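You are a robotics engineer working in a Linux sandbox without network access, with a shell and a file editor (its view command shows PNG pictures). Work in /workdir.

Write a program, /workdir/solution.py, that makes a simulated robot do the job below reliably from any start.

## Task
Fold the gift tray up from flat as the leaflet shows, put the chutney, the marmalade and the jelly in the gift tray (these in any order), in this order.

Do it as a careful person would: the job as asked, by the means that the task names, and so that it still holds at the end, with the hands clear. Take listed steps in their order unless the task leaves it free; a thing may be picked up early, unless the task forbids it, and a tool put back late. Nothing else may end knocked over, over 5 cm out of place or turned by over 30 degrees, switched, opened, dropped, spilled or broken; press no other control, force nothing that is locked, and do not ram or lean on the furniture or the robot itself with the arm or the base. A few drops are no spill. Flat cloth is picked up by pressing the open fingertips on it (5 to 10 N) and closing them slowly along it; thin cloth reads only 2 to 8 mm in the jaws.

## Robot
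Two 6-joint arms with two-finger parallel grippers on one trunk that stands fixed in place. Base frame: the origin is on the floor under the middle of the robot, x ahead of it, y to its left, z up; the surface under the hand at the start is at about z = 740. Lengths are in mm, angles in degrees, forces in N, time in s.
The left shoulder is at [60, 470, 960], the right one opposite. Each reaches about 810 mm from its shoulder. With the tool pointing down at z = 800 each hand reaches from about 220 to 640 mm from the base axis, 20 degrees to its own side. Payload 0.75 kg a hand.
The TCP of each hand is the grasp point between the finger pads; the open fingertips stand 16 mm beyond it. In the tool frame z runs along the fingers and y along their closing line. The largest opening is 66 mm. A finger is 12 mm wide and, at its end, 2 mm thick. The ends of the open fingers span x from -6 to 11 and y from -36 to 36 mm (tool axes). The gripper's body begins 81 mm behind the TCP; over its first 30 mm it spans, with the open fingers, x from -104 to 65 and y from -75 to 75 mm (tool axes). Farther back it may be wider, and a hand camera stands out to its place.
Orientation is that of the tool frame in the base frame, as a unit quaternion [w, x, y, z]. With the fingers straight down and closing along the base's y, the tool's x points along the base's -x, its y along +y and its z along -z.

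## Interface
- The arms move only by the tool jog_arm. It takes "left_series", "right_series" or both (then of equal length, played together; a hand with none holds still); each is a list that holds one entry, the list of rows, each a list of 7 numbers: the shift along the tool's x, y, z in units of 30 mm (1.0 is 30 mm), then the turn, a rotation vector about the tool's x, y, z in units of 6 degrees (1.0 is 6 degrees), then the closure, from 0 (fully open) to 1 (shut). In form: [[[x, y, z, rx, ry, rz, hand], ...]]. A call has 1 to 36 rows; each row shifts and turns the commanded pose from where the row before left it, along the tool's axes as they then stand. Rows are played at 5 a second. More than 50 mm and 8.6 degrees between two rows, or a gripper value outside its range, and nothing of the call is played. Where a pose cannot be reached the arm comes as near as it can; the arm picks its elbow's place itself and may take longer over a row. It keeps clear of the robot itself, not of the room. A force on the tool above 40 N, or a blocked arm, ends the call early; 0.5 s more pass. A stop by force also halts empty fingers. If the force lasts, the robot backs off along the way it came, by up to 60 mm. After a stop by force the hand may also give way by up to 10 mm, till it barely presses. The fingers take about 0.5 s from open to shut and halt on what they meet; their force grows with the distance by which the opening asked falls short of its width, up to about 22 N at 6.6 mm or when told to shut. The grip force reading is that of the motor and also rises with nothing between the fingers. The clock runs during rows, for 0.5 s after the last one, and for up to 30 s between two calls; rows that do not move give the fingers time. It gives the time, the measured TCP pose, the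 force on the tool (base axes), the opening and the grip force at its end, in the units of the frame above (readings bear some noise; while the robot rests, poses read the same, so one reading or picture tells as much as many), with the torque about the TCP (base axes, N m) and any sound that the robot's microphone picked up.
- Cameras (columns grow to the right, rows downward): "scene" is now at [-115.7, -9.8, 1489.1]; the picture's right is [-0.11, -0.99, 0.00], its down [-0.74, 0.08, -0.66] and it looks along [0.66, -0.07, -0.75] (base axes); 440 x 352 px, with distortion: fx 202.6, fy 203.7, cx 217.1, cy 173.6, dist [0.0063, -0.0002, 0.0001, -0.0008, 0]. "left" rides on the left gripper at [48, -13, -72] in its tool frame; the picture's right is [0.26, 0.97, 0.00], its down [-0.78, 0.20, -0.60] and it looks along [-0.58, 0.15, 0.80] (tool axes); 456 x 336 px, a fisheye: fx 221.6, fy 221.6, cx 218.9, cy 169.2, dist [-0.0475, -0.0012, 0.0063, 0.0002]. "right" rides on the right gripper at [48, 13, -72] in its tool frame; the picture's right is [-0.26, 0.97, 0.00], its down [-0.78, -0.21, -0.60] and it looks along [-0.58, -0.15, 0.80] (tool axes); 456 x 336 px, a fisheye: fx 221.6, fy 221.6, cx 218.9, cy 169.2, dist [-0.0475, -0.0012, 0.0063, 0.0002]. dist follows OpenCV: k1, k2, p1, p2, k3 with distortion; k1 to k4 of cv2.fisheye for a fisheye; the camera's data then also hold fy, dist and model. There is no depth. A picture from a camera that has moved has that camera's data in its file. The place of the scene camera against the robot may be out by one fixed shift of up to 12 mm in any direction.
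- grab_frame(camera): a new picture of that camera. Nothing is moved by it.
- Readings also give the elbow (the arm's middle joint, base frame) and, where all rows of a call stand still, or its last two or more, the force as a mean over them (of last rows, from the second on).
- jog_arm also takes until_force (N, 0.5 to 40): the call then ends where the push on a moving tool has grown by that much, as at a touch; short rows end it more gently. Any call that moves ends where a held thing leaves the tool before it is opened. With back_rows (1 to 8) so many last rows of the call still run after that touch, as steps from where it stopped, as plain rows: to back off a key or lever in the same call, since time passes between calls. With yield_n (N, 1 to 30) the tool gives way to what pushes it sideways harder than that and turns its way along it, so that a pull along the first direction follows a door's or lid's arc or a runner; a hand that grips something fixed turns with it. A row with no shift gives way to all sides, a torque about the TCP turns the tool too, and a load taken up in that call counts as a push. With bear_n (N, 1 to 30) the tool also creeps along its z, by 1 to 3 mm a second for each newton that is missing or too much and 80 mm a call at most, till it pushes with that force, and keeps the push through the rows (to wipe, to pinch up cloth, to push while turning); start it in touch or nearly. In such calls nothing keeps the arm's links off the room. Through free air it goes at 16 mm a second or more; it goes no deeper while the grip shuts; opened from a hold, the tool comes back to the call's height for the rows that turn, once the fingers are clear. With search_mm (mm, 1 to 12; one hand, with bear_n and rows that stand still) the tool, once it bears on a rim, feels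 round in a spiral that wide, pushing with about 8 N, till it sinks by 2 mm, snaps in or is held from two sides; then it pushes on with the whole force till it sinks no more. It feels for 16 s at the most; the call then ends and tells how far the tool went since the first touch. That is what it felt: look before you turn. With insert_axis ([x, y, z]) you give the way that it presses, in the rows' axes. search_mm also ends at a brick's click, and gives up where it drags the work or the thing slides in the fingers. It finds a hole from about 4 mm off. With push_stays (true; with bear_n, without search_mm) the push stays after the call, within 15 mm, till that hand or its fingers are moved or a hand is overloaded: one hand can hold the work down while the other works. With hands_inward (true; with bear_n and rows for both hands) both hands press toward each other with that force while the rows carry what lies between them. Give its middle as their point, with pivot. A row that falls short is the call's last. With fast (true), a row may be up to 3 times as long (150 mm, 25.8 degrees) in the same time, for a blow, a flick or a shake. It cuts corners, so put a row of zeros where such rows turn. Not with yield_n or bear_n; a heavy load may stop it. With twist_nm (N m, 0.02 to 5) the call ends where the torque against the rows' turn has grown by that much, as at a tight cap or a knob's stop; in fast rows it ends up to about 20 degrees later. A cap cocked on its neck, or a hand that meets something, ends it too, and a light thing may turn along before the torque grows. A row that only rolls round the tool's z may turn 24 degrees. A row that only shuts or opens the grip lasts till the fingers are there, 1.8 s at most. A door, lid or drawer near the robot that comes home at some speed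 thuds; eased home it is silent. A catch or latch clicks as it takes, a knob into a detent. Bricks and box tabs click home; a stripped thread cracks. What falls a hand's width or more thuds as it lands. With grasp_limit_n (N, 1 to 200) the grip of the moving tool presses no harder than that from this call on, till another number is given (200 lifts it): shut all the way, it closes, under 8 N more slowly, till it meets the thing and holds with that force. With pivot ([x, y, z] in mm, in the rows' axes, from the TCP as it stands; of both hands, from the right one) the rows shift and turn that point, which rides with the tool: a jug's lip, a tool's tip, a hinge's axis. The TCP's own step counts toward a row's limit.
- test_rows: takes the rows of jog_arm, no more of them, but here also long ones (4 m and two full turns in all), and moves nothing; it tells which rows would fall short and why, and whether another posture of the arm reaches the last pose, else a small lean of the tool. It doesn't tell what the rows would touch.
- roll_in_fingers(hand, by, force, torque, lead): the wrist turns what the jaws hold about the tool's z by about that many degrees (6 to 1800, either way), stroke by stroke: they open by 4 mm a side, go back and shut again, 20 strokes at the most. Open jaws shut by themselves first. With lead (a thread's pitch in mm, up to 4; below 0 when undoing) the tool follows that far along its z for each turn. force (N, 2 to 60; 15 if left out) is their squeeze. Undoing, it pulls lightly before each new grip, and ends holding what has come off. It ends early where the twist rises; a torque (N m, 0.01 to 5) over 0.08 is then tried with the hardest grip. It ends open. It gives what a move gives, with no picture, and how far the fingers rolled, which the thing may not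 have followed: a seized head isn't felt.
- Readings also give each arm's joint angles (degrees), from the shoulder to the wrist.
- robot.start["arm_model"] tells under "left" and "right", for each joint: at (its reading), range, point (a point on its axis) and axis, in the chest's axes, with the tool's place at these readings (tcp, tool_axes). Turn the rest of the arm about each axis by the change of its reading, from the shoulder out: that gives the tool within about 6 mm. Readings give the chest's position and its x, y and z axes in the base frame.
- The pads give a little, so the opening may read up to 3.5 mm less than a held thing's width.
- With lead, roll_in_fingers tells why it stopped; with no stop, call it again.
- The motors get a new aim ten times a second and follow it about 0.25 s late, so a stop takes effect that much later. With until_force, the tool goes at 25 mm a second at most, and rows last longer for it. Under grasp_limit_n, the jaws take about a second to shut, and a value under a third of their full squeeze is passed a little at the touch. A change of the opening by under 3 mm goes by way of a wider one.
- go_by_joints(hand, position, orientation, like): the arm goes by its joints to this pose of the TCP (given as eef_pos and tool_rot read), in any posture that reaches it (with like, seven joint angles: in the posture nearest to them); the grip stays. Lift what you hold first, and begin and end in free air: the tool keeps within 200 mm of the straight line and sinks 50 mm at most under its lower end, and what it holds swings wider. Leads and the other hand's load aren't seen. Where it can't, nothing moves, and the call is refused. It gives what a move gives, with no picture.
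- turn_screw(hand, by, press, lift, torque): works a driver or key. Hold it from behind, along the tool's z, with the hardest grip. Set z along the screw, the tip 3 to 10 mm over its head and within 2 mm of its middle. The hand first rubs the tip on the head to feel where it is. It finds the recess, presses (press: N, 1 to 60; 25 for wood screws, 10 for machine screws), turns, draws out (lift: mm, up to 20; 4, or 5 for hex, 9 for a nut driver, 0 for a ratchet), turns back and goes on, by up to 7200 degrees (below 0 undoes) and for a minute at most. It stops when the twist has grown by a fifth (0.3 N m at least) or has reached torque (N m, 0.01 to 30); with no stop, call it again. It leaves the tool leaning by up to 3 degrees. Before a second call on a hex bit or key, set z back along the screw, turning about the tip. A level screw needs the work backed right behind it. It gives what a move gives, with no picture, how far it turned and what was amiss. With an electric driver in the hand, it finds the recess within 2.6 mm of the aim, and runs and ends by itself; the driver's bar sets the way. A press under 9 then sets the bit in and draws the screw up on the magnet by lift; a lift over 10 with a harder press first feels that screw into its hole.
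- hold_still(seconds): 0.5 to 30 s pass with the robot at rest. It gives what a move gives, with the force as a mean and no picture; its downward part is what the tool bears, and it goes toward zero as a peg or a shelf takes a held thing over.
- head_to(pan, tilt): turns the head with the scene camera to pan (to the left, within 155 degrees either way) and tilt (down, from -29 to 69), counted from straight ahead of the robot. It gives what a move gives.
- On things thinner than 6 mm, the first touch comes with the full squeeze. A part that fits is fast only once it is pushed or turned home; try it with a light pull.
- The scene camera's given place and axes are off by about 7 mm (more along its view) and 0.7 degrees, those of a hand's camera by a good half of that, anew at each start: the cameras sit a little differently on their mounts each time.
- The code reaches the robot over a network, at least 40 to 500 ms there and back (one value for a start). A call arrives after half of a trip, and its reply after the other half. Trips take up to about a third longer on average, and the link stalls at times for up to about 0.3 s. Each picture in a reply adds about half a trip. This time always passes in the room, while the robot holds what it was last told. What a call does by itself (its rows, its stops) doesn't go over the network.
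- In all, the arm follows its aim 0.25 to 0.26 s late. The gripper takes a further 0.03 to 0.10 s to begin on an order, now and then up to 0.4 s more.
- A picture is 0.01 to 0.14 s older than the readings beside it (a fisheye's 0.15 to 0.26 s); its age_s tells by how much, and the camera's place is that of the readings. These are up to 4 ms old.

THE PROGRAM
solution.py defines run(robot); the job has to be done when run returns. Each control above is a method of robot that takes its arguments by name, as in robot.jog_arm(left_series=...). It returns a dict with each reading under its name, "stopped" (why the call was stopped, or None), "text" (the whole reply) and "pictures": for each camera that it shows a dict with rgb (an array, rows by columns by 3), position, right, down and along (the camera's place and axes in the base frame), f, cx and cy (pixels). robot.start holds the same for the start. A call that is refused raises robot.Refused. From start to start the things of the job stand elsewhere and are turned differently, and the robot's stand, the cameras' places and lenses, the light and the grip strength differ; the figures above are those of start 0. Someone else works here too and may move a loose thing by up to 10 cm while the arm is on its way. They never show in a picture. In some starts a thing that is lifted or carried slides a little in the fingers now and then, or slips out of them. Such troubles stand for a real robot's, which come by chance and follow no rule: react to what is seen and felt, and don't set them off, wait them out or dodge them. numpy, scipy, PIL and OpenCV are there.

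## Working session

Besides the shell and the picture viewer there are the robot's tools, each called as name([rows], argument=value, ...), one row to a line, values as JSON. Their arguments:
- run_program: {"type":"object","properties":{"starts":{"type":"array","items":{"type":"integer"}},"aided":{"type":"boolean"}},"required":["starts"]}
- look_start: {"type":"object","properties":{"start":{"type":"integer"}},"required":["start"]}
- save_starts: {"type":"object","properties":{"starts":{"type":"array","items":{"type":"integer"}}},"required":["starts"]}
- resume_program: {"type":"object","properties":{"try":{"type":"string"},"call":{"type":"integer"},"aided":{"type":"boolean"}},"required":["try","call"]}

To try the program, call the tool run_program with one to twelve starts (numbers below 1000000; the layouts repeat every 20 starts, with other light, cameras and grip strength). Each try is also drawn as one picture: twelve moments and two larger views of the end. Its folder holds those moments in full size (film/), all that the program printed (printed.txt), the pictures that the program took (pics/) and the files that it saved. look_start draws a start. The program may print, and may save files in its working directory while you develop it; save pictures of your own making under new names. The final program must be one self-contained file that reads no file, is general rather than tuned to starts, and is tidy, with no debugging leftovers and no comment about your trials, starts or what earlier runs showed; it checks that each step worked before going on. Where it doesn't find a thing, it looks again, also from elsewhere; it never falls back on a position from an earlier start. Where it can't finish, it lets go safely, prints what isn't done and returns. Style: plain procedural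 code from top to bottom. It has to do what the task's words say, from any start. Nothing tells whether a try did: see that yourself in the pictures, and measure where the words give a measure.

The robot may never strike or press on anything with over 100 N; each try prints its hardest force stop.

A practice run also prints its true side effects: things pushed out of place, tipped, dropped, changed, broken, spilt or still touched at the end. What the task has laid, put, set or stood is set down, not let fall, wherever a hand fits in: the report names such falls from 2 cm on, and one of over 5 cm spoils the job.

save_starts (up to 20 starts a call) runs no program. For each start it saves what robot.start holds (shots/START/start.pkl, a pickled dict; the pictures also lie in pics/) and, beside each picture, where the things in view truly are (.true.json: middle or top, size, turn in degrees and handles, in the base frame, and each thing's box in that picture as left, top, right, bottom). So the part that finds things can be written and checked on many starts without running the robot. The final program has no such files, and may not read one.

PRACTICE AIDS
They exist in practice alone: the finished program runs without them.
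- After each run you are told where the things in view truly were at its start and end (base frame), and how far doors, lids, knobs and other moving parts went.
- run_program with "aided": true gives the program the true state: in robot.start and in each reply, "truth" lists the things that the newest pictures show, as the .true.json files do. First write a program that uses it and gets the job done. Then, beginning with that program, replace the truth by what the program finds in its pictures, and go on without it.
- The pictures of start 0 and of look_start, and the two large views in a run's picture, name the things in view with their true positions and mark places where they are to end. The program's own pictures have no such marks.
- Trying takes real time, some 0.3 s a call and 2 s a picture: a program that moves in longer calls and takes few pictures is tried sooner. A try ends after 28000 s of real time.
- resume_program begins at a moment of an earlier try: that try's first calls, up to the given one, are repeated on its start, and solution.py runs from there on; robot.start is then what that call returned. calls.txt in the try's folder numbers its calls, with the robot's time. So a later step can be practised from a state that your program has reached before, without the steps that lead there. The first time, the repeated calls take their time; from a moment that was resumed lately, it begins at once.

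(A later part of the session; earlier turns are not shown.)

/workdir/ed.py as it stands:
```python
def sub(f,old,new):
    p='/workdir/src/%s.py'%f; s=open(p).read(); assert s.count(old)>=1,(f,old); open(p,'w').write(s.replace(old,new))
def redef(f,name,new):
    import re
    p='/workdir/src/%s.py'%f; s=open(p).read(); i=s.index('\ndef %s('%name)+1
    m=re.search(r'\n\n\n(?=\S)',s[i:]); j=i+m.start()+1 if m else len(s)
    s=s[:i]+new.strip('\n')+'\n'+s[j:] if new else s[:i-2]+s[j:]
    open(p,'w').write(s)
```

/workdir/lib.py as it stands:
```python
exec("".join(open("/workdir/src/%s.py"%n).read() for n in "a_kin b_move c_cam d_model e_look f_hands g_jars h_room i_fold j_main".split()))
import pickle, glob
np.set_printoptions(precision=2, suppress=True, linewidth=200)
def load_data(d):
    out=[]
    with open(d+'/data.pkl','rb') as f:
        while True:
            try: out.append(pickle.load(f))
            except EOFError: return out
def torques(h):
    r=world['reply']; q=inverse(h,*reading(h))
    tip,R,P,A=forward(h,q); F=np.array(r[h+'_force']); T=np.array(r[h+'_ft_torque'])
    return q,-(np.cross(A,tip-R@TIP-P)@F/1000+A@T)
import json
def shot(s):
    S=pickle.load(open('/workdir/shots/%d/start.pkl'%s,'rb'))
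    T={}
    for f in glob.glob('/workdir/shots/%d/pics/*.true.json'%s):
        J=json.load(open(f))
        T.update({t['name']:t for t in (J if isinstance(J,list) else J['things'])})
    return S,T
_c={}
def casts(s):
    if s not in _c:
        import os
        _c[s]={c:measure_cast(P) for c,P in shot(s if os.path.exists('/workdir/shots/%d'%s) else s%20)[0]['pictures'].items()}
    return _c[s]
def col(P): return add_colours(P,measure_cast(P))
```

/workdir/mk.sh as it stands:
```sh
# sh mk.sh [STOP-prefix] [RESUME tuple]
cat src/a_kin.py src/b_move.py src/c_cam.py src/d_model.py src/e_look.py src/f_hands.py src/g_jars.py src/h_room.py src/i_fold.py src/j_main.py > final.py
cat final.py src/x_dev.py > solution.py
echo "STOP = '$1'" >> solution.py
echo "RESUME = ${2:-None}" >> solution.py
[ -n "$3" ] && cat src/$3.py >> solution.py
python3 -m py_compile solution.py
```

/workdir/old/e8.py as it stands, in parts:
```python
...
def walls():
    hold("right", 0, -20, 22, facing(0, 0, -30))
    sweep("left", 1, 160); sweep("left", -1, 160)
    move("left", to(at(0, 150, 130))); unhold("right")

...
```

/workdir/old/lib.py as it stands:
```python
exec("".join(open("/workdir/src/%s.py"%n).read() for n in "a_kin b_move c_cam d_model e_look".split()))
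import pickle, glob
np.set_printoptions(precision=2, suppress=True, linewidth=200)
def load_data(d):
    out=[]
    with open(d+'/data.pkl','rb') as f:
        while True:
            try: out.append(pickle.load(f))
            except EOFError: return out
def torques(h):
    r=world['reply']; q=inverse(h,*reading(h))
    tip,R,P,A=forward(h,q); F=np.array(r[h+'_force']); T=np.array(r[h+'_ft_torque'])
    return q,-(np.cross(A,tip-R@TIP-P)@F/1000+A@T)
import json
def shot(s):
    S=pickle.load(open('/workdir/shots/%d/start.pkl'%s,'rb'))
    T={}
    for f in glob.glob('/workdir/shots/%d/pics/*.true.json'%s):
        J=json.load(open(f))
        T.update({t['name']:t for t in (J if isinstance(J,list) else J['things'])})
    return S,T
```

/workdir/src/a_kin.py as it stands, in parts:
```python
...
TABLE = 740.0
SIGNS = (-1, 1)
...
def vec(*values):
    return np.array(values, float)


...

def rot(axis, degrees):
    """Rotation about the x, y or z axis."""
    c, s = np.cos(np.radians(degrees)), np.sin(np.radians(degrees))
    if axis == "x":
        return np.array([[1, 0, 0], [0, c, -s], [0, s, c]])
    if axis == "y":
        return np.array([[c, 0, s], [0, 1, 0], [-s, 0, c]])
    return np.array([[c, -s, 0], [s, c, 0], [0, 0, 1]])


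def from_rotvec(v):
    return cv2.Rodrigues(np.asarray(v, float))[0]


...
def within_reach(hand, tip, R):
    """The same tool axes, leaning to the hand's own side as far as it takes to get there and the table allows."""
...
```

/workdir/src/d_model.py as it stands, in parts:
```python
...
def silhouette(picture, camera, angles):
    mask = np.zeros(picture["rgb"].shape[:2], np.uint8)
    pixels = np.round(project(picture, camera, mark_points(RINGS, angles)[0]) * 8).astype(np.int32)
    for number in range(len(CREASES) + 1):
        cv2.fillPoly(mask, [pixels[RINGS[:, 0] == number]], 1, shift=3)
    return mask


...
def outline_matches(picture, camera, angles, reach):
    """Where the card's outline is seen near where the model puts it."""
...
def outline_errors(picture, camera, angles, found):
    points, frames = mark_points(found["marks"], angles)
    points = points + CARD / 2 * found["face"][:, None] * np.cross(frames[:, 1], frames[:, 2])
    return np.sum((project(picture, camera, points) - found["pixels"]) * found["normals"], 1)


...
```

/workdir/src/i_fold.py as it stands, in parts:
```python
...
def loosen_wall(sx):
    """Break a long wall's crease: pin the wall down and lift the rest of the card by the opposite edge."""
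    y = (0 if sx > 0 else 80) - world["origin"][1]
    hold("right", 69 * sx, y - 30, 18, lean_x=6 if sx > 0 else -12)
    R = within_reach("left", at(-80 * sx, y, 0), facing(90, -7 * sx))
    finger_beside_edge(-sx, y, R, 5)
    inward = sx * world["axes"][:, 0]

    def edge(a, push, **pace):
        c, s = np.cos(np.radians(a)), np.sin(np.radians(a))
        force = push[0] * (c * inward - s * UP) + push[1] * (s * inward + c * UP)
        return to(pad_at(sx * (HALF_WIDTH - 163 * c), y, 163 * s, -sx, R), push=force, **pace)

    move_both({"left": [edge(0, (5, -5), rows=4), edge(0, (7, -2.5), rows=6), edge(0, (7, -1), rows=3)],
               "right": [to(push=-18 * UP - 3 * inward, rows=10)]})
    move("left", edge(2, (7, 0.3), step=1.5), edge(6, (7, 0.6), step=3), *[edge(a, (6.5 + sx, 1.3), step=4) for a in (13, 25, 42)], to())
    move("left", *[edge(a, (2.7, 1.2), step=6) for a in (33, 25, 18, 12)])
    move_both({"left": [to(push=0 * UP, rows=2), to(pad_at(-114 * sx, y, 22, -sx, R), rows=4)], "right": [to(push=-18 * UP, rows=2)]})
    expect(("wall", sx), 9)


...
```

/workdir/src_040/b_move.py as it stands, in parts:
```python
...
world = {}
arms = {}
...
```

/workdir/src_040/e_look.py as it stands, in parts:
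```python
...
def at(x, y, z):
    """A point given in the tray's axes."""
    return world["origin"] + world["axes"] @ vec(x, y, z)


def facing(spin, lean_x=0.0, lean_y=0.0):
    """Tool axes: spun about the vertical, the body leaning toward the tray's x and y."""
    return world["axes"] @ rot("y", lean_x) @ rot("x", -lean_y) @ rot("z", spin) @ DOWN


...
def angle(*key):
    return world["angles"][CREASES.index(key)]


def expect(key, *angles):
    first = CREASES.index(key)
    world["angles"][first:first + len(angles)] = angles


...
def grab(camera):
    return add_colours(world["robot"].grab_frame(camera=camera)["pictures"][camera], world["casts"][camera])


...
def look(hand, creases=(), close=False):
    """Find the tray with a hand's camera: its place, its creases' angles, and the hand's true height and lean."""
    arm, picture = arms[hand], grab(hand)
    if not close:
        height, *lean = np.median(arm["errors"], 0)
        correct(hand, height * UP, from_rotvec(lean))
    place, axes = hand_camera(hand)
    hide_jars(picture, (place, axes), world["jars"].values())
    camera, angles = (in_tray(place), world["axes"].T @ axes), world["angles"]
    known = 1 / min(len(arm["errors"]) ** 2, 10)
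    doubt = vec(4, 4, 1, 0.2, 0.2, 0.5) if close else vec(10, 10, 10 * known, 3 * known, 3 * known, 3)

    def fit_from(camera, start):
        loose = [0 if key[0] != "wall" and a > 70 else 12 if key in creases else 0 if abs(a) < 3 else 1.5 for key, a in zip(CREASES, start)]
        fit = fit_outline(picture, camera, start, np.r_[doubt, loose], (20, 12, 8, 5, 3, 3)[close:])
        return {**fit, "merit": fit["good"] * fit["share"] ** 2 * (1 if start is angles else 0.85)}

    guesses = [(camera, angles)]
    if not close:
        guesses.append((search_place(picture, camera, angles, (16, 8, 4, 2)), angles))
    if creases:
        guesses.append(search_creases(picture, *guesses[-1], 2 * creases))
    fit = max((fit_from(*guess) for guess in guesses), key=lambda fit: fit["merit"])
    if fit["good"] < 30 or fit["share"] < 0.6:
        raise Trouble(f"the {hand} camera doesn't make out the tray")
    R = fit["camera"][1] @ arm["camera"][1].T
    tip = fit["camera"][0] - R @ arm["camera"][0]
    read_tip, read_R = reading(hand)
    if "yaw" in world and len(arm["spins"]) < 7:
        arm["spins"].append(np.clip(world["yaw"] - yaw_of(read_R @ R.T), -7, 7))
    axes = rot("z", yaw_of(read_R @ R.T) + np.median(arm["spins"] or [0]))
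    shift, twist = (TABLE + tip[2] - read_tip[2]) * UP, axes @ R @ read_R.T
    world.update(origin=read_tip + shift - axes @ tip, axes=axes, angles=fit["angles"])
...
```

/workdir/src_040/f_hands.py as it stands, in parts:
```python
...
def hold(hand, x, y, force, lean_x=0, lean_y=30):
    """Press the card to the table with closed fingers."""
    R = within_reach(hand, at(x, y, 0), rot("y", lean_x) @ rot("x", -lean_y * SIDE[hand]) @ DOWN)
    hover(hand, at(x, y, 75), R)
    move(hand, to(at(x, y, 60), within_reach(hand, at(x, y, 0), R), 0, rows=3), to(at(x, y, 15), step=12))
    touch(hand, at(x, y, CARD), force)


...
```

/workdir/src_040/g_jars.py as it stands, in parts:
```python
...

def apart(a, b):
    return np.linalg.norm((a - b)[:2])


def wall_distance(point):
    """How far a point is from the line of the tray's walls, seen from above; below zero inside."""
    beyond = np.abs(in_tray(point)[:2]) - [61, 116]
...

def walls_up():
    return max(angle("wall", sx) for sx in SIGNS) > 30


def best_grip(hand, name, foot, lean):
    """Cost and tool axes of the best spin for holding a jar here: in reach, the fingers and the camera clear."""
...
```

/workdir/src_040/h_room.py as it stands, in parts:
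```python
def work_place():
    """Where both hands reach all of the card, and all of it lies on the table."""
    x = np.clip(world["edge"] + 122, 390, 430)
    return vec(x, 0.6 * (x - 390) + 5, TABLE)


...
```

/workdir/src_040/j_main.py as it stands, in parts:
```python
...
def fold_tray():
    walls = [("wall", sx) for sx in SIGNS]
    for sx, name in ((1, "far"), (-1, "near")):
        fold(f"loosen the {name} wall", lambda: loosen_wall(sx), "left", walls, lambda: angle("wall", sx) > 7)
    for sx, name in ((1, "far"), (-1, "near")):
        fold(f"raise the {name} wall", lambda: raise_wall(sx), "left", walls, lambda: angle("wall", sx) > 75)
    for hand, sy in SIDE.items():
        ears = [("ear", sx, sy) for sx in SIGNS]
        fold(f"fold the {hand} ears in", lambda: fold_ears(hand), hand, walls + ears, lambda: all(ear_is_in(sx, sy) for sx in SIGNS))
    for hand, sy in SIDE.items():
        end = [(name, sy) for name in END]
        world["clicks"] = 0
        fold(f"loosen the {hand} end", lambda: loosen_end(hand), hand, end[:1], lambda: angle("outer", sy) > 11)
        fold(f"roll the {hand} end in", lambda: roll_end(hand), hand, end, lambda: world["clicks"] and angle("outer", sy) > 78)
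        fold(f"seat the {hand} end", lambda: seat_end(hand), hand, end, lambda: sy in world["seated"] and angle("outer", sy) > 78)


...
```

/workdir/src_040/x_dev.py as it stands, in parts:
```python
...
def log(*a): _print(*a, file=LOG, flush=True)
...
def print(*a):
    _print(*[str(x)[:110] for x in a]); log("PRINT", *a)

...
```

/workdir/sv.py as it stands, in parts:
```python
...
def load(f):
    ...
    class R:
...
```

View /workdir/v/a.png

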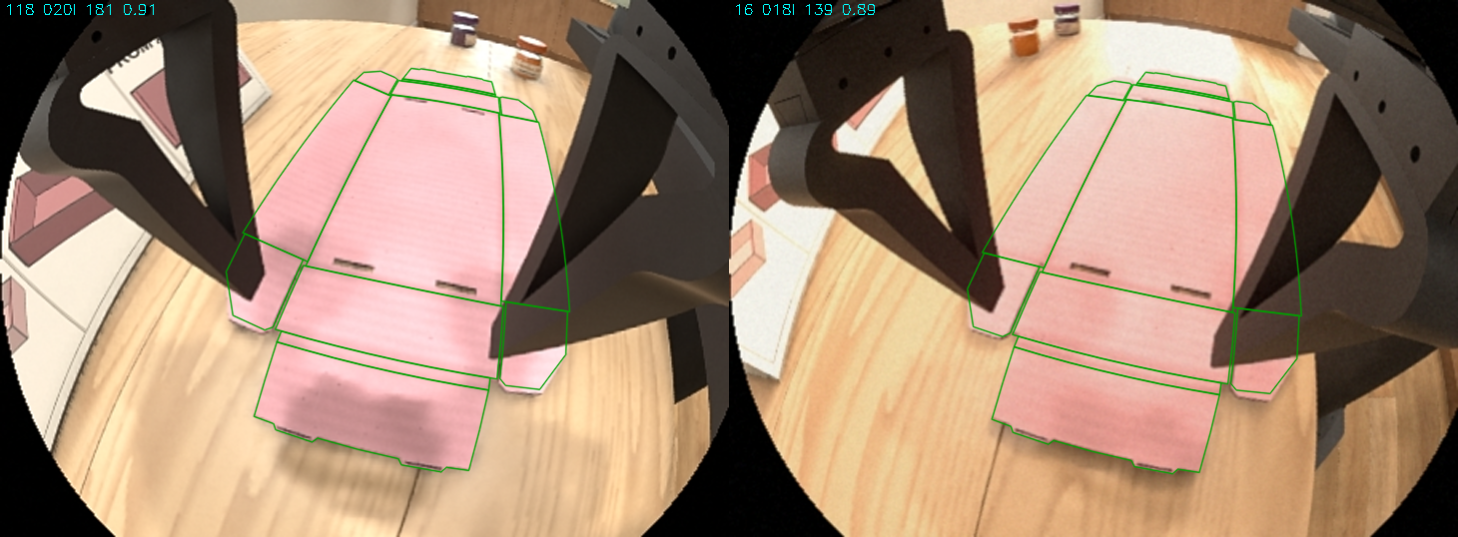

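```bash
cd /workdir && cat > t22.py <<'E'
from sv import *
S=load('runs/040_start118/snap_020.pkl'); P=grab('left')
dark=cv2.dilate(np.uint8(P['light']<0.4),np.ones((9,9)))>0
ang=np.zeros(12); ang[0]=12; ang[1]=18
world['axes']=np.eye(3)
def test(tip,R):
    c=arms['left']['camera']; cam=(vec(*tip)+R@c[0],R@c[1])
    Q=dict(P); m=silhouette(Q,cam,ang).astype('f4'); Q['pink']=cv2.GaussianBlur(m,(0,0),1); Q['light']=np.float32(~dark)
    F=outline_matches(Q,cam,ang,5)
    doubt=np.r_[10,10,1,.3,.3,3,12,12,np.zeros(10)]
    def un(x): x=x*doubt; return (cam[0]+x[:3],from_rotvec(np.radians(x[3:6]))@cam[1]),ang+x[6:]
    e0=outline_errors(Q,*un(np.zeros(18)),F)
    J=np.array([(outline_errors(Q,*un(.01*e),F)-e0)/.01 for e in np.eye(18)]).T
    H=np.linalg.inv(J.T@J/.81+np.eye(18)); G=H@J.T/.81
    # per-edge correlated bias of 1 px
    ids=np.round(F['marks'][:,0]*100+F['marks'][:,3]*3+F['marks'][:,4]*17)
    B=np.array([G@(ids==i) for i in np.unique(ids)])
    print(tip,len(e0),'sd',np.sqrt(np.diag(H))[6:8]*12,'all',(G.sum(1)*doubt)[6:8],'edges',np.sqrt((B**2).sum(0))[6:8]*12,'dz2',H[6:8,2]*24,'tilt',H[6:8,3]*24,H[6:8,4]*24)
for tip in ((0,190,85),(0,140,85),(0,100,85),(0,60,85),(0,30,85),(0,100,65),(0,60,65),(15,80,65),(40,190,85),(40,80,65)): test(tip,facing(-90))
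E
python3 t22.py
```

```text
(0, 190, 85) 173 sd [1.7  1.36] all [ 0.09 -0.83] edges [3.19 4.56] dz2 [0.34 0.22] tilt [-0.56 -0.25] [ 1.79 -1.14]
(0, 140, 85) 171 sd [1.38 1.13] all [ 0.27 -0.21] edges [2.57 3.29] dz2 [0.56 0.17] tilt [-0.09 -0.04] [ 1.5  -1.06]
(0, 100, 85) 162 sd [1.5  1.11] all [ 0.34 -0.21] edges [3.65 3.21] dz2 [0.97 0.3 ] tilt [0.26 0.07] [ 1.27 -1.1 ]
(0, 60, 85) 146 sd [1.53 1.38] all [0.17 0.05] edges [3.57 3.83] dz2 [0.93 0.55] tilt [0.43 0.17] [ 1.19 -1.24]
(0, 30, 85) 139 sd [1.87 1.27] all [0.39 0.01] edges [3.41 3.06] dz2 [1.39 0.44] tilt [0.79 0.2 ] [ 1.23 -1.17]
(0, 100, 65) 139 sd [1.57 0.98] all [ 0.58 -0.41] edges [2.95 2.7 ] dz2 [1.16 0.27] tilt [0.17 0.05] [ 1.54 -0.95]
(0, 60, 65) 140 sd [1.47 1.15] all [-0.06 -0.01] edges [3.15 3.  ] dz2 [0.96 0.41] tilt [0.43 0.15] [ 1.25 -1.09]
(15, 80, 65) 146 sd [1.61 1.17] all [0.02 0.15] edges [3.06 3.02] dz2 [1.3  0.46] tilt [0.65 0.1 ] [ 1.33 -1.08]
(40, 190, 85) 174 sd [1.42 1.53] all [-1.03 -0.15] edges [3.13 3.48] dz2 [0.07 0.4 ] tilt [-0.14 -0.26] [ 1.07 -1.48]
(40, 80, 65) 138 sd [1.94 1.48] all [ 0.99 -0.28] edges [3.37 3.55] dz2 [2.39 0.53] tilt [ 1.48 -0.06] [ 1.17 -1.28]
```

```bash
cd /workdir && cat > t23.py <<'E'
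from sv import *
import lib
fs=[]
for d in sorted(glob.glob('runs/040_*')):
    k=0
    for l in open(d+'/log.txt'):
        m=re.search(r'look (\d+) l.* N=\S+\((\S+)\) F=\S+\((\S+)\)',l)
        if m and float(m[3])<30 and k<3: fs.append(d+'/snap_%03d.pkl'%int(m[1])); k+=1
old=lib.fit_outline
for zd,td in ((1,.3),(3,1),(1,1),(3,2)):
    def fo(p,c,a,doubt,r):
        doubt=doubt.copy(); doubt[2]=max(doubt[2],zd); doubt[3:5]=np.maximum(doubt[3:5],td); return old(p,c,a,doubt,r)
    lib.fit_outline=fo; E=[]
    for f in fs:
        S=load(f); look('left',*S['args']); E.append((world['angles']-S['A'])[:2])
    E=np.array(E); print(zd,td,E.mean(0),E.std(0),E.min(0),E.max(0))
E
python3 t23.py
```

```text
1 0.3 [-2.11 -0.81] [3.54 2.41] [-8.28 -5.34] [8.56 6.48]
3 1 [-2.49 -1.12] [2.52 1.97] [-7.23 -4.39] [7.08 3.31]
1 1 [-2.48 -1.1 ] [2.62 2.07] [-7.97 -4.66] [6.59 3.53]
3 2 [-2.42 -1.19] [2.56 1.94] [-6.79 -4.27] [7.93 3.66]
```

```bash
cd /workdir && python3 - <<'E'
from ed import *
sub('e_look','known = 1 / min(len(arm["errors"]) ** 2, 10)','known = 1 / min(len(arm["errors"]) ** 2, 3 if creases and not walls_up() else 10)')
sub('e_look','''    if fit["good"] < 30 or fit["share"] < 0.6:
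''','''    points, share = (20, 0.4) if apart(fit["camera"][0], camera[0]) < 8 and len(world["seated"]) == 2 else (30, 0.6)
    if fit["good"] < points or fit["share"] < share:
''')
redef('g_jars','walls_up','')
redef('g_jars','apart','')
sub('e_look','def expect(key','''def walls_up():
    return max(angle("wall", sx) for sx in SIGNS) > 30


def expect(key''')
sub('a_kin','def rot(axis','''def apart(a, b):
    """Distance as seen from above."""
    return np.linalg.norm((a - b)[:2])


def rot(axis''')
sub('i_fold','''    y = (0 if sx > 0 else 80) - world["origin"][1]
    hold("right", 69 * sx, y - 30, 18, lean_x=6 if sx > 0 else -12)
    R = within_reach("left", at(-80 * sx, y, 0), facing(90, -7 * sx))
''','''    y = (-5 if sx > 0 else 80) - world["origin"][1]
    hold("right", 69 * sx, y - 30, 18, lean_x=np.interp(world["origin"][0], [415, 440], [6, -2]) if sx > 0 else -12)
    R = within_reach("left", at(25 - 55 * sx, y, 0), facing(90, -7 * sx))
''')
sub('i_fold','for a in (13, 25, 42)]','for a in (13, 25, 36, 46 - 4 * sx)]')
sub('i_fold','for a in (33, 25, 18, 12)]','for a in (35, 26, 18, 12)]')
sub('i_fold','expect(("wall", sx), 9)','expect(("wall", sx), 10)')
sub('j_main','''"left", walls, lambda: angle("wall", sx) > 7)''','''"left", walls[sx > 0:], lambda: angle("wall", sx) > 8)''')
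sub('h_room','return vec(x, 0.6 * (x - 390) + 5, TABLE)','return vec(x, 0.4 * (x - 390) + 5, TABLE)')
sub('h_room','390, 430)','390, 425)')
E
python3 dry.py "[(390,5),(402,12),(425,19),(445,19)]" LF LN RF RN;  python3 dry.py "[(445,19),(425,40),(425,-3),(370,0)]"; sh mk.sh ""
```

```text
== 390 5  per hand: spare q1 body pitch lean
LF  16  49  89  55   7 |  32  56  35  49  30 |
LN  15  55  66  63  13 |  96  46  33  15  32 |
RF  36  53  39  46  24 |  67  50  47  33  29 |
RN  93  41  73  29  16 |  83  48  47  32  29 |
== 402 12  per hand: spare q1 body pitch lean
LF  10  50  89  56   7 |  23  58  35  51  30 |
LN  14  56  58  62  16 |  90  47  33  16  32 |
RF  29  54  39  47  24 |  54  52  47  35  29 |
RN  92  42  73  29  16 |  70  50  47  34  29 |
== 425 19  per hand: spare q1 body pitch lean
LF   4  51  85  54   7 |  13  60  42  51  30 |
LN  15  57  34  58  25 |  79  49  33  19  32 |
RF  15  57  36  50  24 |  34  56  47  39  29 |
RN  82  43  73  29  16 |  49  54  47  38  29 |
== 445 19  per hand: spare q1 body pitch lean
LF   6  50  77  50   9 |  11  61  43  47  31 |
LN   6  60  22  59  30 |  68  50  33  21  32 |
RF  13  59  12  49  34 |  20  59  47  43  29 |
RN  69  45  73  30  16 |  34  56  47  41  29 |
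== 445 19  per hand: spare q1 body pitch lean
LF   6  50  77  50   9 |  11  61  43  47  31 |
LN   6  60  22  59  30 |  68  50  33  21  32 |
RF  13  59  12  49  34 |  20  59  47  43  29 |
earl  10  56  49  14  27 |  36  55  47  41  29 |
earr  60  50  47  38  29 |   8  59  31  16  33 |
loor  99   0  99  99   0 |  10  55  79  32  40 |
== 425 40  per hand: spare q1 body pitch lean
LF   4  51  85  54   7 |  13  60  42  51  30 |
LN  15  57  34  58  25 |  79  49  33  19  32 |
earl  11  54  49  10  22 |  35  55  47  40  29 |
earr  89  46  47  35  29 |  11  58  42  17  32 |
loor  99   0  99  99   0 |   4  57  79  29  40 |
== 425 -3  per hand: spare q1 body pitch lean
LF   4  51  85  54   7 |  13  60  42  51  30 |
LN  15  57  34  58  25 |  79  49  33  19  32 |
earl  10  55  49  13  22 |  65  50  47  36  29 |
earr  61  50  47  37  29 |   9  56  49  13  22 |
== 370 0  per hand: spare q1 body pitch lean
LN  12  55  81  68   8 | 106  45  33  13  32 |
```

```bash
cd /workdir && python3 - <<'E'
from ed import *
sub('i_fold','at(25 - 55 * sx, y, 0)','at(35 - 45 * sx, y, 0)')
sub('i_fold','y = (-5 if sx > 0 else 80)','y = (0 if sx > 0 else 80)')
E
python3 dry.py "[(402,12),(425,19),(445,19)]" LF; sh mk.sh ""
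```

```text
== 402 12  per hand: spare q1 body pitch lean
LF  14  49  89  55   7 |  20  59  35  51  30 |
== 425 19  per hand: spare q1 body pitch lean
LF  15  49  81  50   8 |  12  61  40  50  31 |
== 445 19  per hand: spare q1 body pitch lean
LF  19  48  71  45  11 |  13  61  39  46  33 |
```

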